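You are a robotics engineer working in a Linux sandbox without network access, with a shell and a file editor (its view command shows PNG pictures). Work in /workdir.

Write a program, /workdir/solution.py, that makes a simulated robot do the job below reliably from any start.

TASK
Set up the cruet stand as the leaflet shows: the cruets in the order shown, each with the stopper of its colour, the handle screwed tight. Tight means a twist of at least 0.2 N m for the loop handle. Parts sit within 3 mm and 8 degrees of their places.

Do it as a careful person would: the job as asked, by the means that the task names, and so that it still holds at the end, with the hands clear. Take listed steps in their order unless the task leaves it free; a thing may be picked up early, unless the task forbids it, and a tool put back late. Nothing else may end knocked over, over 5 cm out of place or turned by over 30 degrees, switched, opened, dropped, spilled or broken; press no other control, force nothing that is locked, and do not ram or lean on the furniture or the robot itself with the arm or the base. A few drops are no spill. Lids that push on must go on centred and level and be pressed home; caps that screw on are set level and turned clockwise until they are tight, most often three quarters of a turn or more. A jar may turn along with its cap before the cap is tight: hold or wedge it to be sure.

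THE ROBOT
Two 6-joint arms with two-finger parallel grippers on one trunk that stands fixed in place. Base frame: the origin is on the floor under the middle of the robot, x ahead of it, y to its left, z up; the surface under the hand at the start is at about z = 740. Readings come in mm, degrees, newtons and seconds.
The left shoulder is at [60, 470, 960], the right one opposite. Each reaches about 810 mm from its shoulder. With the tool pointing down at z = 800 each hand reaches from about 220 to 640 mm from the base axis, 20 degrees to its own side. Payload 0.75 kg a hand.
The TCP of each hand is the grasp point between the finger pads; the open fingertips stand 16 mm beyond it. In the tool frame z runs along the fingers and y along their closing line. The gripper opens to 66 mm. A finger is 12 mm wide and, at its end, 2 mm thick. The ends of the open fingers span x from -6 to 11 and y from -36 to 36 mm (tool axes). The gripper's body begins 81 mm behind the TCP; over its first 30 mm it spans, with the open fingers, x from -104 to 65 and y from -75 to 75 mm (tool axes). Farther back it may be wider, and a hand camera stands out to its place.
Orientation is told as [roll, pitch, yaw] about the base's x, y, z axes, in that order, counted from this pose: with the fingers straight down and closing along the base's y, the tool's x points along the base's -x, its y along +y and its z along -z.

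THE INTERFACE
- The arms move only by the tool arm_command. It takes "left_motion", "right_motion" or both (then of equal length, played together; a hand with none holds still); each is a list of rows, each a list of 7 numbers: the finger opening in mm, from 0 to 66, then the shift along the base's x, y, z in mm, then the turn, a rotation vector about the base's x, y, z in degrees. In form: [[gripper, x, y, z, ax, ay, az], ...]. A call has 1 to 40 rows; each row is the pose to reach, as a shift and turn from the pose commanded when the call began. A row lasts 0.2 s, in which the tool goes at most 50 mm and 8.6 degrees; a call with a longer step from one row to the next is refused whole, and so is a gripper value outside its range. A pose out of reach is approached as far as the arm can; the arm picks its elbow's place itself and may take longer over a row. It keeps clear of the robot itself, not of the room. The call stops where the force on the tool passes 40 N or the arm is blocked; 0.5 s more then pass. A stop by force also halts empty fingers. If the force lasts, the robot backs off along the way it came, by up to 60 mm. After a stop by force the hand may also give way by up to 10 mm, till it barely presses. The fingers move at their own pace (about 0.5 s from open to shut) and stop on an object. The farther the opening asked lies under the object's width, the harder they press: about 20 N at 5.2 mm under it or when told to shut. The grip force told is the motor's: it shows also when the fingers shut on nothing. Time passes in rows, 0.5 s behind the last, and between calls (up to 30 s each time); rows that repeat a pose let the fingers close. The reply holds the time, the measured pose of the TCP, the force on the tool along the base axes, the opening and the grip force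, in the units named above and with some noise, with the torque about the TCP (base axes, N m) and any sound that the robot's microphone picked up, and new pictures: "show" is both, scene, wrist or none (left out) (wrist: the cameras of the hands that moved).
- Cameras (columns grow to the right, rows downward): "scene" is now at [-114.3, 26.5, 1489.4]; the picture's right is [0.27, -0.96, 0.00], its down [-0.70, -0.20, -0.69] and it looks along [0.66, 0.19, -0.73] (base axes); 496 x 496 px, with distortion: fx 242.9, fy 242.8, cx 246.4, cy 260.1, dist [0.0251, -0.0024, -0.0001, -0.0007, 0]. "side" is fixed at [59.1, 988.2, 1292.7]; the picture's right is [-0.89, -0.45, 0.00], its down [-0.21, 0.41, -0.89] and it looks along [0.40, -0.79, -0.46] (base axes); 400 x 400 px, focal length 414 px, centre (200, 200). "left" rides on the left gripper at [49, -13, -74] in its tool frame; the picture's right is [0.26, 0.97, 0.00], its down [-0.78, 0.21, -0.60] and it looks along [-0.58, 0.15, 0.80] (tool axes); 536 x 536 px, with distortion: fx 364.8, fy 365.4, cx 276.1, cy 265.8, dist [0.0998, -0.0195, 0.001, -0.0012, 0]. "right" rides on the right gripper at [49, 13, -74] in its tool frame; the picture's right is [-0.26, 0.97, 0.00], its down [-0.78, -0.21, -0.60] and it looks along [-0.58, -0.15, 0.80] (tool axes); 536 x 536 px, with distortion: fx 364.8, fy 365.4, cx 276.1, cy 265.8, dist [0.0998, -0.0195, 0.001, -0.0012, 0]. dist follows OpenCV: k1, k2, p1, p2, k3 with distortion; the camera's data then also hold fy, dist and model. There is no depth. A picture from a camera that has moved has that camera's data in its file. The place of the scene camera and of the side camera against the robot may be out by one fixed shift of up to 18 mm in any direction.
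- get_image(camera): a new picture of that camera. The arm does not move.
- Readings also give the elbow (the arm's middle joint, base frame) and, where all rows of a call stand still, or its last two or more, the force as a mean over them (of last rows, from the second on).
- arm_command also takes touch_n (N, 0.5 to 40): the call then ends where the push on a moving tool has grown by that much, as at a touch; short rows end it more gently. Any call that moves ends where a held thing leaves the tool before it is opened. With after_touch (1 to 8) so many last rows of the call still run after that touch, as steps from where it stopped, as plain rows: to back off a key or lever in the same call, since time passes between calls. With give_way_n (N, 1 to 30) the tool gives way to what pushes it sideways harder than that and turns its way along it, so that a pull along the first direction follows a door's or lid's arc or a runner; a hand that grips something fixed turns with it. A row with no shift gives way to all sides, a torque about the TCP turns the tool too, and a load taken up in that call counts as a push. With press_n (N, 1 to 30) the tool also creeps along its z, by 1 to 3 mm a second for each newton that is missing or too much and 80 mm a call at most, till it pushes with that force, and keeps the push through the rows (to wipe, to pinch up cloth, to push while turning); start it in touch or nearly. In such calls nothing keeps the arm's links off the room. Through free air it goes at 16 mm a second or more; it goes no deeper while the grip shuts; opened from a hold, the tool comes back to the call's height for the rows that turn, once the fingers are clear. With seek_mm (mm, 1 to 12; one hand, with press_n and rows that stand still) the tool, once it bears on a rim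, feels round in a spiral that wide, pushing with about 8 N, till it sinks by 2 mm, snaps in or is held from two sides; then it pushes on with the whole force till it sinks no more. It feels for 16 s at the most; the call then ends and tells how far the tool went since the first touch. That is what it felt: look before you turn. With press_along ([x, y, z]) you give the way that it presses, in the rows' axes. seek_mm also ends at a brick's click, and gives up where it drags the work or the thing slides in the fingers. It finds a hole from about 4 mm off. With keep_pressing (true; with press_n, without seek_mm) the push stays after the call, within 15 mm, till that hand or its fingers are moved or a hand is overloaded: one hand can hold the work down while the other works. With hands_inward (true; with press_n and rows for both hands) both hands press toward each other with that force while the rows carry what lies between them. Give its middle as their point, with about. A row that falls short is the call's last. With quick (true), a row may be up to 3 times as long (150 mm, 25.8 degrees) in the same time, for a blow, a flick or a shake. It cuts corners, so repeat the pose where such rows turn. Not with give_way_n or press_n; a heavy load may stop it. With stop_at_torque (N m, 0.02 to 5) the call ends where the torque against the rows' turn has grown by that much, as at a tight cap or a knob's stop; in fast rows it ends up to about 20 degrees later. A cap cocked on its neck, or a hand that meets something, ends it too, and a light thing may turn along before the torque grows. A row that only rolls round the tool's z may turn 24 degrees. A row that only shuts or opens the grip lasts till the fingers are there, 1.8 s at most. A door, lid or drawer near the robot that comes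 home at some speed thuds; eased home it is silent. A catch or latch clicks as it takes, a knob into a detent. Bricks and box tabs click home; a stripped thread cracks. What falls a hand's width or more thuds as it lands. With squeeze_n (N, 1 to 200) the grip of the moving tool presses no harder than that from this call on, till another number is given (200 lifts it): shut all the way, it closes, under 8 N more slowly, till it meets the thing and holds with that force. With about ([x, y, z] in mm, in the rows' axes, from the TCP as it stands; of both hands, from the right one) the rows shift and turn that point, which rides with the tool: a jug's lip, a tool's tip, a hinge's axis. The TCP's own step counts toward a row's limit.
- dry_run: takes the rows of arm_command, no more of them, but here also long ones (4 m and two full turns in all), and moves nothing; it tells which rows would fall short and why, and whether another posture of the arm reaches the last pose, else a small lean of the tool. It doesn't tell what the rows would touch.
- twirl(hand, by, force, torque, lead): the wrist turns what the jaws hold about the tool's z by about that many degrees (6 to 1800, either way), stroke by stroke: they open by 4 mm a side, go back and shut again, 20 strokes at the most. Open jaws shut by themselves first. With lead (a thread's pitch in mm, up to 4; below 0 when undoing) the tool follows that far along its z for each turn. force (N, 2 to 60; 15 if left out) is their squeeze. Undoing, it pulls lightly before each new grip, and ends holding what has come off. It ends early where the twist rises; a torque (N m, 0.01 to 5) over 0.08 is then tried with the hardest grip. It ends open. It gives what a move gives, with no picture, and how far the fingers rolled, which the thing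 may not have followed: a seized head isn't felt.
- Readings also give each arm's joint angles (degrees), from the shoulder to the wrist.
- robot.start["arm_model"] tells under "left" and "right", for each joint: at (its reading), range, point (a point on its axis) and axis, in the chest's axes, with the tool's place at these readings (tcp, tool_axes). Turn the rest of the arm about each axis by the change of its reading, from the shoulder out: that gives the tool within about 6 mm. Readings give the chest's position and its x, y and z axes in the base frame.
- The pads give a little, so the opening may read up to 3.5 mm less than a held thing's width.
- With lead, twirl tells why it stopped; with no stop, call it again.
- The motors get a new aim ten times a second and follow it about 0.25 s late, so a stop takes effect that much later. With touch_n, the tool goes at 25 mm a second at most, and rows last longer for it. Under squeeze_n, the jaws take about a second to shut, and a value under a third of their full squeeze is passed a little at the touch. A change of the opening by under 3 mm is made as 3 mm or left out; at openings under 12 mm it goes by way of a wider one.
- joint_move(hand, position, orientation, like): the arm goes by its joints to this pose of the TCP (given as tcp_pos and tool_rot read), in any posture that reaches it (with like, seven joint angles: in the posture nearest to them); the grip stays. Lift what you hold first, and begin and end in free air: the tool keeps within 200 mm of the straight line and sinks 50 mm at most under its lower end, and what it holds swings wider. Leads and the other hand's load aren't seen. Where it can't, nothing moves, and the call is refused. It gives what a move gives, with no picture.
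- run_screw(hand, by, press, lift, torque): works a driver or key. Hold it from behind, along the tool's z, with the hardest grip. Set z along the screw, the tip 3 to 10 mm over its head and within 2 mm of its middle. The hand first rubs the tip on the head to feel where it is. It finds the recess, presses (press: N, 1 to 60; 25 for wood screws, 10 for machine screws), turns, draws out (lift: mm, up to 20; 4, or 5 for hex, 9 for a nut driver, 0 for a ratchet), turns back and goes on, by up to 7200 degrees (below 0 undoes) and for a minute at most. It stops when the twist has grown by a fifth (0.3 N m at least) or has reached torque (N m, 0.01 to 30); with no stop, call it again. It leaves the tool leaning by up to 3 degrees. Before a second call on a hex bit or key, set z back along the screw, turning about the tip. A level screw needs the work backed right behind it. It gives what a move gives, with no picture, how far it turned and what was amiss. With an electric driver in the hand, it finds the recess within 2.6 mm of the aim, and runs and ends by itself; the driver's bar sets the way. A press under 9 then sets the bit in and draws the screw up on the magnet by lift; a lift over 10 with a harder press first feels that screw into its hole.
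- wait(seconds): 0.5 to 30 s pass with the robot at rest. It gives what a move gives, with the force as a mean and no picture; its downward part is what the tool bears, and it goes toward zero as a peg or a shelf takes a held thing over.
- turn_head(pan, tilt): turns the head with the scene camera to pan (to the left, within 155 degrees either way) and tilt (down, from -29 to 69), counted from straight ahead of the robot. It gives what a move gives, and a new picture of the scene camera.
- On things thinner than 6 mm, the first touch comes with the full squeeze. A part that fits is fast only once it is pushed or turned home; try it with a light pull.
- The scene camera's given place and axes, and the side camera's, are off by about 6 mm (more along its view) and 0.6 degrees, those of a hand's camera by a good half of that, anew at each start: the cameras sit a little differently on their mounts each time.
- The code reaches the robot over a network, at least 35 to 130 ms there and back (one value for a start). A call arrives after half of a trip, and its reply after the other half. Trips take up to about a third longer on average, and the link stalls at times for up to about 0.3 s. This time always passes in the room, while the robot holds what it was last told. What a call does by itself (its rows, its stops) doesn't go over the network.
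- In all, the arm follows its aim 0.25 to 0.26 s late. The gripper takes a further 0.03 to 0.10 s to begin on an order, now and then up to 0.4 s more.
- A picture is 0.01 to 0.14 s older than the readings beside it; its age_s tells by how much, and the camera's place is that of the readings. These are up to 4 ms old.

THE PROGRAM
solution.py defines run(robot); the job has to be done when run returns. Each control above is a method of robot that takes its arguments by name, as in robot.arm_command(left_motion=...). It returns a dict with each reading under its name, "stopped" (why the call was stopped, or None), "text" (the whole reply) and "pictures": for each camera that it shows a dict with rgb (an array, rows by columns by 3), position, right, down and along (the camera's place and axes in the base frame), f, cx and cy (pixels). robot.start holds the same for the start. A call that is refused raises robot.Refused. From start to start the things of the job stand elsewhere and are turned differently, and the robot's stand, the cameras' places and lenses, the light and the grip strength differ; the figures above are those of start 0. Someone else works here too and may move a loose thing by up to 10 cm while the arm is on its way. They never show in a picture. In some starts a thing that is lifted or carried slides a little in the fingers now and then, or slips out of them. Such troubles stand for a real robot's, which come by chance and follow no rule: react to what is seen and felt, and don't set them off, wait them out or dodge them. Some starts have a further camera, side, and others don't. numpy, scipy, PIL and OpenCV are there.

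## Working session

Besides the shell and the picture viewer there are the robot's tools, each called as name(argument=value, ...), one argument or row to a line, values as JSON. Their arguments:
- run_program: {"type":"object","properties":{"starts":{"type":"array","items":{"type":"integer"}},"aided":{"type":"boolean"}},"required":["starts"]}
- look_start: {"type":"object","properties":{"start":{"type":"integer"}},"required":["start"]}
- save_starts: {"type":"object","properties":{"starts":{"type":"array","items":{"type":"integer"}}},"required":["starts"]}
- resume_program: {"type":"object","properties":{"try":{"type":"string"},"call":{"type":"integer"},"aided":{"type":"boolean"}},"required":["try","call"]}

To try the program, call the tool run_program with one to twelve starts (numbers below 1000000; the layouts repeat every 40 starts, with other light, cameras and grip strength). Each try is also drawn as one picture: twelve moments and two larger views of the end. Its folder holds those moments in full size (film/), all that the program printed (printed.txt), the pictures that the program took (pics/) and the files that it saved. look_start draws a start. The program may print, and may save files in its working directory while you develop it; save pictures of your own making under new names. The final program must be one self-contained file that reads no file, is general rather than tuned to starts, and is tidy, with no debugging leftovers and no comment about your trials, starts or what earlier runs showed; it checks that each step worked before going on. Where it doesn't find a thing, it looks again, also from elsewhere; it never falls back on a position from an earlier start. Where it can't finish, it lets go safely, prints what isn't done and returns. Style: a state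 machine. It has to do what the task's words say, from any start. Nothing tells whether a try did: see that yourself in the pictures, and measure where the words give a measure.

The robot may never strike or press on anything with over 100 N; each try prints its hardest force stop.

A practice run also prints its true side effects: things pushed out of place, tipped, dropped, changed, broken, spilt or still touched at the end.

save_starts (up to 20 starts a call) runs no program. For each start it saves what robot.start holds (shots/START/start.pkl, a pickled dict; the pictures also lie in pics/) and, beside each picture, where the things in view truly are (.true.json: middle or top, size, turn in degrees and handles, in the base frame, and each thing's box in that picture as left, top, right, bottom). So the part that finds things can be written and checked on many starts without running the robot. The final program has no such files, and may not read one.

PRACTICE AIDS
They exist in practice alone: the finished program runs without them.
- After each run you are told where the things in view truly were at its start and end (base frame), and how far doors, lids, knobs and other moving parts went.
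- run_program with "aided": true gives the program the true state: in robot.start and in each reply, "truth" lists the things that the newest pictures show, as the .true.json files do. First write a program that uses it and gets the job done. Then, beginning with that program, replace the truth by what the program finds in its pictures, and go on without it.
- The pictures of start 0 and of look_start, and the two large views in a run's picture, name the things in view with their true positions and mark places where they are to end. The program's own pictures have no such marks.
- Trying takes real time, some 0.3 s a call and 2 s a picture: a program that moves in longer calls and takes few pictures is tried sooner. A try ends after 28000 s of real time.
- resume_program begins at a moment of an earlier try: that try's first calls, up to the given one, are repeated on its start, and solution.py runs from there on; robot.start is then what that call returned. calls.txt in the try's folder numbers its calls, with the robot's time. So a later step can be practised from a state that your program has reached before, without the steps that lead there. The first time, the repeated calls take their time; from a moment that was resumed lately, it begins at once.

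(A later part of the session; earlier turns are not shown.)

```bash
cd /workdir && wc -l src/*.py dev.py solution.py && cat build.sh && cat dev.py
```

```text
   157 src/a_geom.py
   142 src/b_solids.py
    75 src/c_parts.py
   172 src/d_view.py
   167 src/e_arm.py
   102 src/f_world.py
   135 src/g_find.py
   179 src/h_scene.py
   214 src/i_plan.py
   465 src/j_job.py
    49 dev.py
  1857 solution.py
  3714 total
#!/bin/bash
# build.sh [extra files...] : concatenates src/*.py (+ extras) into solution.py
cd /workdir; cat src/[a-z]_*.py "$@" > solution.py


import pickle, time, traceback
np.set_printoptions(suppress=True,precision=1,linewidth=200)
TN={'stand':'cruet stand','frame':'ring frame','handle':'loop handle','block':'drilled stopper block'}
def fmt(x):
    if isinstance(x,Thing): return x.name
    if isinstance(x,(float,np.floating)): return '%.2f'%x
    if isinstance(x,tuple): return '('+' '.join(map(fmt,x))+')'
    return str(x)[:70]
class Tap:
    def __init__(s,robot): s.robot=robot; s.start=robot.start; s.Refused=robot.Refused; s.n=0; s.pics=0; s.clock=0; s.calls=[]; s.truth={t['name']:t for t in robot.start.get('truth',[])}
    def __getattr__(s,n):
        def f(**k):
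            r=getattr(s.robot,n)(**k); s.n+=1; s.pics+=len(r.get('pictures') or {}); s.clock=r['clock']
            s.truth.update({t['name']:t for t in r.get('truth',[])})
            s.calls.append((n,k,{a:b for a,b in r.items() if a not in('pictures',)}))
            return r
        return f
def run(robot):
    tap=Tap(robot); out=open('trace.txt','w'); views=[]; t0=time.time()
    def say(*a): print('%d/%d'%(tap.n,tap.pics),*map(fmt,a),file=out,flush=True)
    def tr(t):
        x=tap.truth.get(TN.get(t.kind,t.name)); return x and 'T%s y%s t%s z%s'%([int(v) for v in x['centre'][:2]],int(x['yaw']),x['tilt'],int(x['foot_top_z'][0]))
    class J(Job):
        def step(s,state):
            m=s.move; s.name=state.__name__
            if s.name=='approach': say('== MOVE',m.thing,m.arm.side,m.grasp.pitch,m.spin,'cost',m.cost,'from',m.thing.middle,'lying' if is_lying(m.thing.pose) else '','to',m.destination and m.destination.p,m.destination and is_lying(m.destination),tr(m.thing))
            elif s.name!='choose': say('--',s.name,tr(m.thing) if m else '')
            try: return state()
            except Setback as e: say('!! SETBACK',e); raise
            finally:
                if s.name in('insert','set_down','slide','screw'): say('   after',tr(m.thing),m.thing.pose and m.thing.middle,m.thing.seated,'stand',tr(s.stand),s.stand.pose and (s.stand.pose.p,heading(s.stand.pose.R[:,0])))
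    job=J(tap); job.scene.note=lambda *a:say('  ',*a); say('mounts',*[(a.mount.p,a.mount_match) for a in job.arms])
    take=Arm.take_picture
    def take_picture(arm):
        shot=take(arm); shot.index=tap.n; shot.cam={k:v for k,v in arm.reply['pictures'][arm.side].items() if k!='rgb'}; return shot
    Arm.take_picture=take_picture
    obs=job.scene.observe
    def observe(shot):
        obs(shot); P=lambda p:(p.p,p.R); h=shot.arm.held
        views.append(dict(n=shot.index,tag=job.name,side=shot.arm.side,pic=shot.cam,q=shot.reading,mount=P(shot.arm.mount),table=job.scene.table_colour[shot.arm],cam=P(shot.pose),tool=P(shot.tool),w=shot.width,held=h and h.name,truth=dict(tap.truth),
            poses={t.name:P(t.pose or shot.tool@t.grip) for t in job.scene.things if t.pose or t is h}))
    job.scene.observe=observe
    try: job.run()
    except Exception: traceback.print_exc(); say(traceback.format_exc()[-300:])
    finally:
        sc=job.scene; pickle.dump(dict(views=views,calls=tap.calls,maps=(sc.clutter,sc.on_table,sc.leaflets,sc.wall)),open('log.pkl','wb'))
        print('calls',tap.n,'pics',tap.pics,'clock',round(tap.clock),'real',round(time.time()-t0),'moves',job.moves,'surveys',job.surveys)
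```

```bash
cd /workdir && cat src/a_geom.py src/b_solids.py src/c_parts.py
```

```text
import contextlib
import functools
import itertools

import cv2
import numpy as np
from scipy import ndimage
from scipy.spatial import ConvexHull
from scipy.spatial.distance import cdist
from scipy.spatial.transform import Rotation

# ---------------------------------------------------------------- geometry

UP = np.array([0.0, 0.0, 1.0])
TOOL_DOWN = np.diag([-1.0, 1.0, -1.0])


def unit(v):
    v = np.asarray(v, float)
    return v / np.maximum(np.linalg.norm(v, axis=-1, keepdims=True), 1e-12)


def norm(v):
    return float(np.linalg.norm(v))


def wrap(angle, period=360.0):
    return (angle + period / 2) % period - period / 2


def rot(vector):
    """Rotation matrix of a rotation vector in degrees."""
    return cv2.Rodrigues(np.radians(np.asarray(vector, float)))[0]


def rotvec(matrix):
    return Rotation.from_matrix(matrix).as_rotvec(degrees=True)


def rot_axis(index, angle):
    c, s = np.cos(np.radians(angle)), np.sin(np.radians(angle))
    i, j = (index + 1) % 3, (index + 2) % 3
    matrix = np.eye(3)
    matrix[i, i], matrix[i, j], matrix[j, i], matrix[j, j] = c, -s, s, c
    return matrix


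def swing(a, b):
    """The least rotation that takes direction a to direction b."""
    axis = np.cross(unit(a), unit(b))
    return rot(unit(axis) * np.degrees(np.arctan2(norm(axis), unit(a) @ unit(b))))


def angle_between(a, b):
    return float(np.degrees(np.arccos(np.clip(unit(a) @ unit(b), -1, 1))))


def heading(v):
    return float(np.degrees(np.arctan2(v[1], v[0])))


def direction(angle):
    return rot_axis(2, angle)[:, 0]


class Pose:
    """A rigid placement: rotation R and position p."""

    def __init__(self, p=(0, 0, 0), R=None):
        self.p = np.array(p, float)
        self.R = np.eye(3) if R is None else np.array(R, float)

    def __matmul__(self, other):
        return Pose(self.p + self.R @ other.p, self.R @ other.R)

    def __call__(self, points):
        return np.asarray(points, float) @ self.R.T + self.p

    @property
    def axis(self):
        return self.R[:, 2]

    def inverse(self):
        return Pose(-self.R.T @ self.p, self.R.T)

    def shifted(self, shift):
        return Pose(self.p + shift, self.R)

    def raised(self, height):
        return self.shifted(UP * height)

    def turned(self, turn, about=None):
        about = self.p if about is None else about
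        return Pose(about + turn @ (self.p - about), turn @ self.R)

    def toward(self, other, share):
        return Pose(self.p + share * (other.p - self.p), rot(share * rotvec(other.R @ self.R.T)) @ self.R)


def tool_axes(yaw, tilt=0.0):
    """Fingers down, closing line level, leaning by tilt so that they point along the heading yaw."""
    return rot_axis(2, yaw) @ rot_axis(1, -tilt) @ TOOL_DOWN


# ---------------------------------------------------------------- kinematics

UPPER_ARM = np.array([60.0, 0.0, 300.0])
FOREARM, HAND = 300.0, 199.7
FLANGE_TO_TOOL = np.array([[0.0, 0, 1], [0, 1, 0], [-1, 0, 0]])
JOINT_LOW = np.array([-175.0, -104, 2, -175, -105, -175])
JOINT_HIGH = np.array([175.0, 70, 178, 175, 126, 175])


class Chain:
    """The six joints of one arm."""

    def __init__(self, side):
        self.sign = -1.0 if side == "left" else 1.0
        self.shoulder = np.array([60.0, -470.0 * self.sign, 960.0])

    def links(self, q):
        """Each joint's point and axis, and the tool's pose."""
        R1 = rot_axis(2, self.sign * q[0])
        R2 = R1 @ rot_axis(1, q[1])
        R3 = R2 @ rot_axis(1, q[2] - 90)
        R5 = R3 @ rot_axis(0, self.sign * q[3]) @ rot_axis(1, q[4])
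        R6 = R5 @ rot_axis(0, self.sign * q[5])
        elbow = self.shoulder + R2 @ UPPER_ARM
        wrist = elbow + R3[:, 0] * FOREARM
        points = np.array([self.shoulder, self.shoulder, elbow, wrist, wrist, wrist])
        axes = np.array([self.sign * UP, R1[:, 1], R1[:, 1], self.sign * R3[:, 0], R5[:, 1], self.sign * R5[:, 0]])
        return points, axes, Pose(wrist + R6[:, 0] * HAND, R6 @ FLANGE_TO_TOOL)

    def forward(self, q):
        return self.links(q)[2]

    def inverse(self, pose, near=None):
        """Joint angles for a tool pose (wrist bent forward, or as in near); None out of reach."""
        d = pose.p - HAND * pose.axis - self.shoulder
        radius, span, upper = np.hypot(d[0], d[1]), norm(d), norm(UPPER_ARM)
        if not 60 < span < upper + FOREARM - 0.05:
            return None
        lift = np.arccos((upper ** 2 + span ** 2 - FOREARM ** 2) / (2 * upper * span))
        bend = np.arccos((upper ** 2 + FOREARM ** 2 - span ** 2) / (2 * upper * FOREARM))
        offset = np.degrees(np.arctan2(UPPER_ARM[0], UPPER_ARM[2]))
        q = np.zeros(6)
        q[0] = self.sign * heading(d)
        q[1] = 90 - np.degrees(np.arctan2(d[2], radius) + lift) - offset
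        q[2] = 180 - np.degrees(bend) + offset
        M = (rot_axis(2, self.sign * q[0]) @ rot_axis(1, q[1] + q[2] - 90)).T @ pose.R @ FLANGE_TO_TOOL.T
        q[3] = self.sign * np.degrees(np.arctan2(M[1, 0], -M[2, 0]))
        q[4] = np.degrees(np.arccos(np.clip(M[0, 0], -1, 1)))
        q[5] = self.sign * np.degrees(np.arctan2(M[0, 1], M[0, 2]))
        if near is None:
            return q
        options = [q, q * [1, 1, 1, 1, -1, 1] + [0, 0, 0, 180, 0, 180]]
        return min((near + wrap(o - near) for o in options), key=lambda o: norm(o - near))


# ---------------------------------------------------------------- solids and their edges

class Lathe:
    """A solid of revolution. The profile (radius, height) runs anticlockwise; creases are its drawn corners."""

    CELL = 0.25

    def __init__(self, profile, creases=(), place=None, spacing=2.5):
        self.profile = np.array(profile, float)
        self.place = place or Pose()
        r, z = self.profile.T
        self.low, self.size = z.min(), np.array([r.max(), np.ptp(z)])
        self.centre = self.place([0, 0, self.low + self.size[1] / 2])
        self.reach = float(np.hypot(self.size[0], self.size[1] / 2))
        self.section = np.zeros((self.size[::-1] / self.CELL + 4).astype(int), np.uint8)
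        outline = (self.profile - [0, self.low]) / self.CELL + [0, 1]
        cv2.fillPoly(self.section, [np.round(outline * 16).astype(np.int32)], 1, shift=4)
        self.section = cv2.erode(self.section, np.ones((3, 3), np.uint8)).astype(bool)
        step = np.roll(self.profile, -1, 0) - self.profile
        corners = [(k, a) for k in range(len(r)) if r[k] > 0
                   for a in np.linspace(0, 2 * np.pi, int(2 * np.pi * r[k] / spacing) + 4, endpoint=False)]
        counts = np.maximum(np.round(np.linalg.norm(step, axis=1) / spacing), 1).astype(int)
        sides = [(k, (i + 0.5) / n, s) for k, n in enumerate(counts) if r[k] + np.roll(r, -1)[k] > 0
                 for i in range(n) for s in (-1, 1)]
        self.corner, self.corner_angle = np.array([c[0] for c in corners]), np.array([c[1] for c in corners])
        self.side, self.side_share, self.side_sign = (np.array(column) for column in zip(*sides))
        self.crease = np.isin(self.corner, list(creases))

    def edges(self, eye):
        """Points, tangents and outward normals of the edges; which are outline, and which are drawn at all."""
        eye = self.place.inverse()(eye)
        distance, bearing = max(np.hypot(eye[0], eye[1]), 1e-6), np.arctan2(eye[1], eye[0])
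        step = np.roll(self.profile, -1, 0) - self.profile
        normal = unit(step[:, ::-1] * [1, -1])

        def spun(rz, angle):
            return np.c_[rz[:, 0] * np.cos(angle), rz[:, 0] * np.sin(angle), rz[:, 1]]

        k, angle = self.corner, self.corner_angle
        points = spun(self.profile[k], angle)
        before, after = spun(normal[k - 1], angle), spun(normal[k], angle)
        front_before, front_after = ((before * (eye - points)).sum(1) > 0), ((after * (eye - points)).sum(1) > 0)
        convex = (normal[k - 1] * step[k]).sum(1) < 0
        outline = (front_before != front_after) & convex
        drawn = outline | (self.crease & front_before & front_after)
        rims = points, np.c_[-np.sin(angle), np.cos(angle), 0 * angle], unit(before + after), outline, drawn

        k = self.side
        rz = self.profile[k] + step[k] * self.side_share[:, None]
        slope = normal[k, 1] / np.where(abs(normal[k, 0]) < 1e-9, 1e-9, normal[k, 0])
        cosine = (rz[:, 0] - slope * (eye[2] - rz[:, 1])) / distance
        angle = bearing + self.side_sign * np.arccos(np.clip(cosine, -1, 1))
        drawn = (abs(cosine) < 1) & (normal[k, 0] > 0)
        limbs = spun(rz, angle), spun(unit(step[k]), angle), spun(normal[k], angle), drawn, drawn

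        points, tangents, normals, outline, drawn = (np.concatenate(pair) for pair in zip(rims, limbs))
        return self.place(points), tangents @ self.place.R.T, normals @ self.place.R.T, outline, drawn

    def pieces(self):
        """Sets of points whose convex hulls together make up the solid's surface."""
        angles = np.arange(20) * np.pi / 10
        circles = [self.place(np.c_[r * np.cos(angles), r * np.sin(angles), z + 0 * angles]) for r, z in self.profile]
        return [np.r_[a, b] for a, b in zip(circles, circles[1:])]

    def hides(self, eye, points):
        hidden = np.zeros(len(points), bool)
        length = np.linalg.norm(points - eye, axis=1)
        rays = (points - eye) / length[:, None]
        middle = rays @ (self.centre - eye)
        half = np.sqrt(np.maximum(self.reach ** 2 - norm(self.centre - eye) ** 2 + middle ** 2, 0))
        first, last = middle - half, np.minimum(middle + half, length - 0.3)
        near = (half > 0) & (last > first)
        if near.any():
            depth = first[near, None] + (last - first)[near, None] * np.linspace(0, 1, 32)
            local = self.place.inverse()(eye) + (rays[near] @ self.place.R)[:, None] * depth[..., None]
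            rows = np.clip((local[..., 2] - self.low) / self.CELL + 1.5, 0, self.section.shape[0] - 1).astype(int)
            columns = np.minimum(np.hypot(local[..., 0], local[..., 1]) / self.CELL + 0.5, self.section.shape[1] - 1)
            hidden[near] = self.section[rows, columns.astype(int)].any(1)
        return hidden


class Wire:
    """Straight edges, each from one point to another."""

    def __init__(self, segments, spacing=1.5):
        self.segments = np.array(segments, float)
        counts = np.linalg.norm(self.segments[:, 1] - self.segments[:, 0], axis=1) // spacing + 1
        self.index = np.repeat(np.arange(len(counts)), counts.astype(int))
        self.share = np.concatenate([(np.arange(n) + 0.5) / n for n in counts])[:, None]

    def edges(self, eye):
        a, b = self.segments[self.index, 0], self.segments[self.index, 1]
        drawn = np.ones(len(a), bool)
        return a + self.share * (b - a), unit(b - a), np.zeros_like(a), ~drawn, drawn

    def pieces(self):
        return []

    def hides(self, eye, points):
        return np.zeros(len(points), bool)


class Convex(Wire):
    """The convex hull of some corners, with the given straight edges."""

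    def __init__(self, corners, segments=None, spacing=1.5):
        super().__init__([corners[:2]] if segments is None else segments, spacing)
        self.corners, self.planes = corners, ConvexHull(corners).equations

    def pieces(self):
        return [np.linspace(self.corners[:, None], self.corners[None], 7).reshape(-1, 3)]

    def hides(self, eye, points):
        start = self.planes[:, :3] @ eye + self.planes[:, 3] + 0.15
        rate = (points - eye) @ self.planes[:, :3].T
        cross = -start / np.where(abs(rate) < 1e-9, 1e-9, rate)
        return np.where(rate < 0, cross, 0).max(1) < np.where(rate >= 0, cross, 1).min(1)


class Shape:
    """A rigid thing made of solids. A round one looks the same however it is turned about its z."""

    def __init__(self, solids, middle, is_round=False):
        self.solids, self.middle, self.is_round = solids, np.array([0.0, 0.0, middle]), is_round
        self.pieces = [piece for solid in solids for piece in solid.pieces()]
        self.area = np.ptp(np.concatenate(self.pieces), axis=0)[1:].prod()

    def edges(self, eye):
        return [np.concatenate(column) for column in zip(*(solid.edges(eye) for solid in self.solids))]

    def hides(self, eye, points):
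        return np.any([solid.hides(eye, points) for solid in self.solids], axis=0)


def square(side, height):
    return np.array([[x * side / 2, y * side / 2, height] for x, y in ((1, 1), (-1, 1), (-1, -1), (1, -1))])


def loop_of(corners):
    return list(zip(corners, np.roll(corners, -1, 0)))


# ---------------------------------------------------------------- the parts and the fingers (mm)

TABLE = 740.0
DISC_TOP, FRAME_SEAT, POST_TOP, HANDLE_SEAT, STUD_TOP = 15.0, 41.5, 62.3, 63.6, 77.0
RING_OFFSET, RING_HEIGHT, HUB_HEIGHT = 33.0, 8.2, 22.0
CRUET_HEIGHT, PEG_LENGTH, BLOCK_HEIGHT = 90.0, 13.7, 24.0
LOOP_CENTRE, LOOP_RADIUS, LOOP_TUBE = 77.0, 19.0, 3.7
PLAN_VIEW_HEIGHT, PLAN_VIEW_SETBACK, LEAFLET_HEIGHT = 62.0, 33.0, 270.0
RINGS = [np.array([x * RING_OFFSET, y * RING_OFFSET, 0]) for x, y in ((1, 1), (1, -1), (-1, -1), (-1, 1))]  # clockwise


def make_box(low, high, spacing):
    return Convex(np.r_[low, high], loop_of(low) + loop_of(high) + list(zip(low, high)), spacing)


POST = make_box(square(9.5, FRAME_SEAT), square(9.5, POST_TOP), 1.0)


def make_stand(*post):
    return Shape([*post,
        Lathe([(0, 0), (72.3, 0), (73.4, 12.6), (72.2, DISC_TOP), (0, DISC_TOP)], [2, 3], spacing=4),
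        Lathe([(0, DISC_TOP), (13, DISC_TOP), (8, 20.8), (8, 38.4), (11.1, 39.4), (11.1, FRAME_SEAT), (0, FRAME_SEAT)],
              [1, 5], spacing=2),
        Lathe([(0, POST_TOP), (2.6, POST_TOP), (2.6, 76.4), (2, STUD_TOP), (0, STUD_TOP)], spacing=1.5)], 40)


def make_frame():
    ring = [(19.8, 0), (23.5, 0), (23.5, RING_HEIGHT), (21, RING_HEIGHT), (19.8, 6.7)]
    hub = [(0, 0), (11.6, 0), (11.6, 21.4), (11, HUB_HEIGHT), (0, HUB_HEIGHT)]
    return Shape([Lathe(ring, [2, 3], Pose(centre), spacing=3) for centre in RINGS]
                 + [Lathe(hub, [3], spacing=2), Wire(loop_of(square(10.1, HUB_HEIGHT + 0.01)))], 10)


def make_cruet():
    return Shape([Lathe([(0, 0), (16.8, 0), (18.6, 2.7), (18.6, 51.7), (16.6, 60.4), (9.9, 69.3), (9.8, 73.5),
                         (9.8, 84.9), (11.2, 88), (11.2, CRUET_HEIGHT), (7.1, CRUET_HEIGHT), (6, 88.8), (6, 70),
                         (0, 70)], [9, 11], spacing=2)], 50, is_round=True)


def make_stopper():
    return Shape([Lathe([(0, 0), (4.5, 0), (5.3, 1.3), (5.3, PEG_LENGTH), (8.7, PEG_LENGTH), (8.7, 15.7), (5.4, 16.6),
                         (10.2, 20.8), (10.2, 31), (4, 38), (2.9, 39.5), (0, 39.5)], [9, 10], spacing=1.2)],
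                 20, is_round=True)


def make_handle():
    angles = np.arange(16) * np.pi / 8
    stem = [(3, 0), (13.9, 0), (13.9, 3.1), (7.3, 8.1), (5, 45.1), (7.9, 52.2), (4.2, 59.6), (0, 59.6), (0, 12), (3, 12)]
    tube = np.c_[LOOP_RADIUS + LOOP_TUBE * np.cos(angles), LOOP_TUBE * np.sin(angles)]
    return Shape([Lathe(stem, [0, 1, 2, 3], spacing=2),
                  Lathe(tube, place=Pose([0, 0, LOOP_CENTRE], rot_axis(1, 90)), spacing=2)], 50)


def make_block():
    return Shape([make_box(square(1, 0) * [200, 45, 1], square(1, BLOCK_HEIGHT) * [200, 45, 1], 3.0)], 12)


SHAPES = {"stand": make_stand(), "frame": make_frame(), "cruet": make_cruet(), "stopper": make_stopper(),
          "handle": make_handle(), "block": make_block()}

FINGER_TIP = np.array([[8.8, -0.15, 16], [-1.2, -0.15, 16], [8.8, 1.35, 16], [-1.2, 1.35, 16]])
FINGER_BACK = np.array([[24, 5.35, -45], [-22.1, 5.35, -45], [21.3, 27.15, -45], [-22.1, 27.15, -45]])


def make_fingers(opening, swell=0.0):
    """The two wedges in the tool's frame, grown by swell on every side."""
    grow = swell * np.array([[1, -1, 1], [-1, -1, 1], [1, 1, 1], [-1, 1, 1]])
    wedges = []
    for side in (1, -1):
        tip, back = ((corners + grow + [0, opening / 2, 0]) * [1, side, 1] for corners in (FINGER_TIP, FINGER_BACK))
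        drawn = [(tip[0], tip[1]), (tip[1], back[1]), (tip[2], tip[2] + 0.6 * (back[2] - tip[2]))]
        wedges.append(Convex(np.r_[tip, tip + 1.5 * (back - tip)], drawn))
    return Shape(wedges, 0)
```

```bash
cd /workdir && cat src/d_view.py src/e_arm.py
```

```text
# ---------------------------------------------------------------- pictures, and fitting shapes to them

def spread(shift, turn):
    """A covariance of a pose from its standard deviations in mm and degrees."""
    return np.diag(np.r_[np.ones(3) * shift, np.ones(3) * turn] ** 2)


def pose_change(old, new, shape):
    return np.r_[new(shape.middle) - old(shape.middle), rotvec(new.R @ old.R.T)]


def changed_pose(pose, change, shape):
    return pose.turned(rot(change[3:]), pose(shape.middle)).shifted(change[:3])


class Sighting:
    """A shape fitted to a picture: its pose, what the edges alone say of it, and how well they bear it out."""

    def __init__(self, pose, information=np.zeros((6, 6)), pull=np.zeros(6), match=0.0, share=0.0):
        self.pose, self.information, self.pull, self.match, self.share = pose, information, pull, match, share


class View:
    """One picture with its camera. Blockers are the (shape, pose) pairs that may hide what is looked for."""

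    def __init__(self, picture, pose=None):
        u, _, vt = np.linalg.svd(np.array([picture["right"], picture["down"], picture["along"]], float).T)
        self.pose = pose or Pose(picture["position"], u @ vt)
        self.focal = np.array([picture["f"], picture.get("fy", picture["f"])])
        self.centre = np.array([picture["cx"], picture["cy"]])
        self.dist = np.array(picture.get("dist", np.zeros(5)), float)
        self.rgb = picture["rgb"]
        self.size = self.rgb.shape[0]
        self.smooth = cv2.GaussianBlur(self.rgb.astype(np.float32), (0, 0), 0.7)
        soft = cv2.GaussianBlur(self.smooth, (0, 0), 0.8)
        gx, gy = cv2.Sobel(soft, -1, 1, 0) / 8, cv2.Sobel(soft, -1, 0, 1) / 8
        xx, xy, yy = (gx * gx).mean(2), (gx * gy).mean(2), (gy * gy).mean(2)
        self.grain = 3 * np.sqrt(np.percentile(xx + yy, 25)) + 0.3
        self.edge_maps = np.zeros((8, self.size, self.size), np.float32)
        for k in range(8):
            c, s = np.cos(k * np.pi / 8), np.sin(k * np.pi / 8)
            across = np.maximum(c * c * xx + 2 * c * s * xy + s * s * yy, 0)
            contrast = np.sqrt(across) - np.sqrt(np.maximum(xx + yy - across, 0))
            self.edge_maps[k] = cv2.GaussianBlur(contrast / (np.sqrt(xx + yy) + self.grain), (0, 0), 1.0)

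    def project(self, points):
        local = (np.asarray(points, float) - self.pose.p) @ self.pose.R
        depth = np.maximum(local[..., 2], 1e-3)
        x, y = np.clip(local[..., 0] / depth, -1.6, 1.6), np.clip(local[..., 1] / depth, -1.6, 1.6)
        k1, k2, p1, p2, _ = self.dist
        r2 = x * x + y * y
        gain = 1 + k1 * r2 + k2 * r2 * r2
        return np.stack([x * gain + 2 * p1 * x * y + p2 * (r2 + 2 * x * x),
                         y * gain + p1 * (r2 + 2 * y * y) + 2 * p2 * x * y], -1) * self.focal + self.centre

    def rays(self, pixels):
        matrix = np.array([[self.focal[0], 0, self.centre[0]], [0, self.focal[1], self.centre[1]], [0, 0, 1]])
        xy = cv2.undistortPoints(np.array(pixels, float).reshape(-1, 1, 2), matrix, self.dist)[:, 0]
        return unit(np.c_[xy, np.ones(len(xy))] @ self.pose.R.T)

    def on_level(self, pixels, height):
        rays = self.rays(pixels)
        return self.pose.p + rays * (height - self.pose.p[2]) / np.minimum(rays[:, 2:], -1e-3)

    def inside(self, pixels, border=4):
        return ((pixels >= border) & (pixels <= self.size - 1 - border)).all(-1)

    def sample(self, image, pixels):
        return cv2.remap(image, pixels.astype(np.float32), None, cv2.INTER_LINEAR, borderMode=cv2.BORDER_REPLICATE)

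    def clear(self, points, blockers):
        """Which points the camera sees."""
        seen = self.inside(self.project(points))
        for shape, pose in blockers:
            if seen.any():
                back = pose.inverse()
                seen[seen] = ~shape.hides(back(self.pose.p), back(points[seen]))
        return seen

    def silhouette(self, bodies):
        """The pixels that these (shape, pose) pairs cover, holes and all."""
        mask = np.zeros((self.size, self.size), np.uint8)
        for shape, pose in bodies:
            pixels = np.round(self.project(pose(np.concatenate(shape.pieces))) * 8).astype(np.int32)
            for piece in np.split(pixels, np.cumsum([len(piece) for piece in shape.pieces])[:-1]):
                cv2.fillConvexPoly(mask, cv2.convexHull(piece), 1, shift=3)
        return mask.astype(bool)

    def contour(self, shape, pose, blockers):
        """The edge points that show, their pixels and normals in the picture, and their share of all edges."""
        eye = pose.inverse()(self.pose.p)
        points, tangents, _, _, drawn = shape.edges(eye)
        drawn[drawn] = ~shape.hides(eye, points[drawn])
        points, tangents = pose(points[drawn]), tangents[drawn] @ pose.R.T
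        seen = self.clear(points, blockers)
        pixels = self.project(points[seen])
        along = self.project(points[seen] + 0.1 * tangents[seen]) - pixels
        return points[seen], pixels, unit(along[:, ::-1] * [1, -1]), seen.sum() / max(len(seen), 1)

    def scores(self, pixels, normals):
        """How clearly an edge with that normal runs through each pixel, from -1 to 1."""
        bins = np.round(np.arctan2(normals[..., 1], normals[..., 0]) / np.pi * 8).astype(int) % 8
        cells = np.clip(np.round(pixels).astype(int), 0, self.size - 1)
        return self.edge_maps[bins, cells[..., 1], cells[..., 0]]

    def slide(self, shape, pose, reach, blockers):
        """The pose moved across the picture, by up to reach mm, to where the most edges agree."""
        points, pixels, normals, _ = self.contour(shape, pose, blockers)
        if len(points) < 10:
            return pose
        middle = points.mean(0)
        radius = int(np.clip(reach * self.focal[0] / norm(middle - self.pose.p), 2, 80))
        maps = np.pad(self.edge_maps, ((0, 0), (radius, radius), (radius, radius)))
        bins = np.round(np.arctan2(normals[:, 1], normals[:, 0]) / np.pi * 8).astype(int) % 8
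        steps = np.arange(-radius, radius + 1)
        total = -0.04 * len(points) * (steps[:, None] ** 2 + steps ** 2) / radius ** 2
        for (x, y), k in zip(np.round(pixels).astype(int), bins):
            total += maps[k, y:y + len(steps), x:x + len(steps)]
        y, x = np.unravel_index(total.argmax(), total.shape)
        pixel = self.project(middle)
        return pose.turned(swing(*self.rays([pixel, pixel + [steps[x], steps[y]]])), self.pose.p)

    def crossings(self, pixels, normals, length):
        """Where edges cross each normal within length pixels, and a weight for each."""
        steps = np.arange(-length - 1.5, length + 1.6, 0.5)
        line = pixels[:, None] + steps[None, :, None] * normals[:, None]
        beside = (normals[:, ::-1] * [1, -1])[:, None]
        profile = np.mean([self.sample(self.smooth, line + a * beside) for a in (-1.2, 0, 1.2)], axis=0)
        slope = np.sqrt(((profile[:, 2:] - profile[:, :-2]) ** 2).mean(2))
        slope = ndimage.convolve1d(slope, [0.25, 0.5, 0.25], axis=1)
        a, b, c = slope[:, :-2], slope[:, 1:-1], slope[:, 2:]
        places = steps[2:-2] + 0.25 * np.clip((a - c) / np.minimum(a - 2 * b + c, -1e-6), -1, 1)
        strength = b * b / (b * b + self.grain ** 2) * np.sqrt(b / (b.max(1, keepdims=True) + 1e-6))
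        return places, strength * ((b > a) & (b >= c))

    def fit(self, shape, expected, covariance, blockers, pose=None, lengths=(7, 4, 2.5)):
        """Refines a pose on the picture's edges, held to the expected pose as firmly as the covariance says."""
        pose, prior = pose or expected, np.linalg.inv(covariance)
        for length in lengths:
            points, pixels, normals, _ = self.contour(shape, pose, blockers)
            if len(points) < 10:
                return Sighting(expected)
            places, strength = self.crossings(pixels, normals, length)
            rates = np.stack([((self.project(points + 0.1 * e) - pixels) * normals).sum(1) * 10 for e in np.eye(3)], 1)
            rates = np.c_[rates, np.radians(np.cross(points - pose(shape.middle), rates))]
            worth = min(1.0, 180 / norm(points.mean(0) - self.pose.p)) / 3
            so_far, change = pose_change(expected, pose, shape), np.zeros(6)
            for width in np.geomspace(length / 2, max(length / 6, 0.6), 8):
                votes = strength * np.exp(-0.5 * ((places - (rates @ change)[:, None]) / width) ** 2)
                weighted = rates.T * worth * votes.sum(1) / (votes.sum(1) + 0.15)
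                information, pull = weighted @ rates, weighted @ ((votes * places).sum(1) / (votes.sum(1) + 1e-9))
                change = np.linalg.solve(information + prior, pull - prior @ so_far)
            pose = changed_pose(pose, change, shape)
        points, pixels, normals, share = self.contour(shape, pose, blockers)
        match = float(self.scores(pixels, normals).sum() / (len(points) + 5))
        return Sighting(pose, information, pull - information @ change, match, share)


def find_mount(picture, tool, opening):
    """The hand camera's pose in the tool's frame, from where the open fingers show, and how well they match."""
    view, fingers = View(picture), make_fingers(opening)
    view.pose = tool.inverse() @ view.pose
    points, _, normals, _ = view.contour(fingers, Pose(), [])
    near_tip = points[:, 2] > -15
    steps = np.arange(-13, 13.1, 1.3)
    shifts = np.array(list(itertools.product(steps, repeat=3)))
    scores = view.scores(view.project(points[near_tip] + shifts[:, None]), normals[near_tip][None]).mean(1)
    best = Pose(shifts[np.argmax(scores - 0.0003 * (shifts ** 2).sum(1))])
    sighting = view.fit(fingers, Pose(), spread(3.5, 0.3), [], best, lengths=(10, 6, 4, 3))
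    return sighting.pose.inverse() @ view.pose, sighting.match


# ---------------------------------------------------------------- moving an arm

class Setback(Exception):
    """A step did not work out; the job looks again and goes on."""


class Arm:
    """One arm. Its joints read wrong by an offset, and by a small part that holds only near one posture."""

    def __init__(self, robot, side):
        self.robot, self.side, self.chain = robot, side, Chain(side)
        self.read(robot.start)
        self.offset, self.local, self.anchor = np.zeros(6), np.zeros(6), self.reading
        self.relax()
        self.opening, self.held = 66.0, None
        self.mount, self.mount_match = find_mount(robot.start["pictures"][side], self.pose, self.width)

    def read(self, reply):
        turn = Rotation.from_euler("xyz", reply[self.side + "_tool_rot"], degrees=True).as_matrix()
        coarse = np.array(reply[self.side + "_joint angles"])[[0, 1, 3, 4, 5, 6]]
        fine = self.chain.inverse(Pose(reply[self.side + "_tcp_pos"], turn @ TOOL_DOWN), coarse)
        self.reading = coarse if fine is None or abs(fine - coarse).max() > 0.5 else fine
        self.reply, self.width = reply, reply[self.side + "_gripper_width"]
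        self.force, self.moment = np.array(reply[self.side + "_force"]), np.array(reply[self.side + "_moment"])

    def memory(self, reading):
        return np.exp(-abs(reading - self.anchor).max() / 30)

    def corrected(self, reading):
        return reading + self.offset + self.local * self.memory(reading)

    @property
    def angles(self):
        return self.corrected(self.reading)

    @property
    def pose(self):
        return self.chain.forward(self.angles)

    def lead(self, angles, way):
        """By how much the commands lead the joints against friction and weight; way is 1 forward, -1 backward."""
        points, _, pose = self.chain.links(angles)
        masses = np.array([points[2], points[3], points[3] + 110 * pose.axis]) - points[0]
        weight = masses @ direction(self.chain.sign * angles[0]) @ [0.5, 0.4, 1.0]
        backward = np.array([-0.15, -0.3 - 0.0026 * weight, -0.62, -0.2, -0.34, -0.08])
        forward = np.array([0.15, -0.1, 0.03, 0.17, 0.24, 0.16])
        return (forward + backward + way * (forward - backward)) / 2

    def follow(self, path, **options):
        """Plays true joint angles, a row each. Tells why it was stopped, if it was."""
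        error, previous, surplus = self.angles - self.reading, self.angles, self.surplus
        poses = [self.chain.forward(self.command)]
        for angles in path:
            step, previous = angles - previous, angles
            self.way, surplus = np.clip(self.way + step / 0.03, -1, 1), surplus * np.exp(-abs(step) / 8)
            self.command = angles - error + self.lead(angles, self.way) + surplus
            last, pose = poses[-1], self.chain.forward(self.command)
            parts = int(max(norm(pose.p - last.p) / 48, norm(rotvec(pose.R @ last.R.T)) / 8.3)) + 1
            poses += [last.toward(pose, part / parts) for part in range(1, parts + 1)]
        for first in range(0, len(poses) - 1, 40):
            rows = [[float(v) for v in (self.opening, *(pose.p - poses[first].p), *rotvec(pose.R @ poses[first].R.T))]
                    for pose in poses[first + 1:first + 41]]
            self.read(self.robot.arm_command(**{self.side + "_motion": rows}, **options))
            if self.reply["stopped"]:
                break
        self.surplus = np.clip(self.command - self.reading - self.lead(self.angles, self.way), -1.2, 1.2)
        stopped = self.reply["stopped"]
        if stopped or "press_n" in options:
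            self.relax()
        return stopped

    def solve(self, pose, near=None):
        angles = self.chain.inverse(pose, self.angles if near is None else near)
        if angles is None:
            raise Setback("a pose is out of reach")
        return angles

    def line(self, target, step):
        """Joint angles along the straight way to a pose, slowing toward its end."""
        start, path = self.pose, [self.angles]
        count = int(max(norm(target.p - start.p) / step, norm(rotvec(target.R @ start.R.T)) / 6)) + 2
        for share in 1 - (1 - np.arange(1, count + 1) / count) ** 1.5:
            path.append(self.solve(start.toward(target, share), path[-1]))
        return path[1:]

    def run(self, path):
        stopped = self.follow(path)
        if stopped:
            raise Setback("the %s arm was stopped: %s" % (self.side, stopped))
        if norm(self.chain.forward(path[-1]).p - self.pose.p) > 30:
            self.relax()
            raise Setback("the %s arm did not get there" % self.side)

    def go(self, target, step=25):
        self.run(self.line(target, step))

    def arc(self, goal, bulge=np.zeros(3)):
        """Joint angles on the way to these, all joints in step, with the middle shifted by bulge. None out of reach."""
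        start, path = self.angles, []
        count = int(max((norm(self.chain.forward(goal).p - self.pose.p) + 2 * norm(bulge)) / 32, abs(goal - start).max() / 5.5)) + 3
        for phase in np.pi * np.arange(1, count + 1) / count:
            angles = start + (goal - start) * (1 - np.cos(phase)) / 2
            if bulge.any():
                angles = self.chain.inverse(self.chain.forward(angles).shifted(bulge * np.sin(phase)), angles)
                if angles is None or angles[4] < 12 or (angles < JOINT_LOW + 4).any() or (angles > JOINT_HIGH - 4).any():
                    return None
            path.append(angles)
        return path

    def roll(self, angle, step):
        """Joint angles that turn the tool clockwise about its own axis by the last joint alone."""
        shares = np.linspace(0, 1, int(abs(angle) / step) + 1)[1:]
        return [self.angles + [0, 0, 0, 0, 0, self.chain.sign * angle * share] for share in shares]

    def carrying(self, point, shift, level=False):
        """Joint angles that shift a point of the tool by the large joints alone, since the wrist sticks and slips.

        A level shift leaves the height free and spares the shoulder, which has the most play."""
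        angles, goal = self.angles, self.pose(point) + shift
        joints, ways = ([0, 2], [0, 1]) if level else ([0, 1, 2], [0, 1, 2])
        for _ in range(3):
            points, axes, pose = self.chain.links(angles)
            rates = np.radians(np.cross(axes, pose(point) - points))[np.ix_(joints, ways)]
            angles[joints] += np.linalg.solve(rates @ rates.T + 0.01 * np.eye(len(joints)), rates @ (goal - pose(point))[ways])
        return angles

    def settle(self, target, point=(0, 0, 0), within=0.6, height_within=2.5, tries=5):
        """Works a point of the tool to where it is when the tool has the target pose."""
        for _ in range(2):
            if norm(rotvec(target.R @ self.pose.R.T)) > 1.5:
                self.run([self.solve(target)] * 2)
        for _ in range(tries):
            miss = target(point) - self.pose(point)
            if norm(miss[:2]) < within and abs(miss[2]) < height_within:
                break
            self.run([self.carrying(point, miss, level=abs(miss[2]) < height_within)] * 2)

    def relax(self):
        """Sets the command to where the arm is, so that it neither pushes nor springs."""
        position, turn, like = (self.reply[self.side + key] for key in ("_tcp_pos", "_tool_rot", "_joint angles"))
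        self.command, self.way, self.surplus = self.reading, np.zeros(6), np.zeros(6)
        with contextlib.suppress(self.robot.Refused):
            self.read(self.robot.joint_move(hand=self.side, position=position, orientation=turn, like=like))

    def set_opening(self, opening, **options):
        self.opening = opening
        self.follow([self.angles] * 3, **options)

    def take_picture(self):
        self.follow([self.angles], show="wrist")
        return Shot(self, self.reply["pictures"][self.side])


class Shot(View):
    """A picture of a hand's camera. Its pose follows what is learnt of the arm's errors, also later on."""

    def __init__(self, arm, picture):
        super().__init__(picture)
        self.arm, self.reading, self.width, self.tints = arm, arm.reading, arm.width, None
        self.locate()

    def locate(self):
        self.angles = self.arm.corrected(self.reading)
        self.tool = self.arm.chain.forward(self.angles)
        self.pose = self.tool @ self.arm.mount
```

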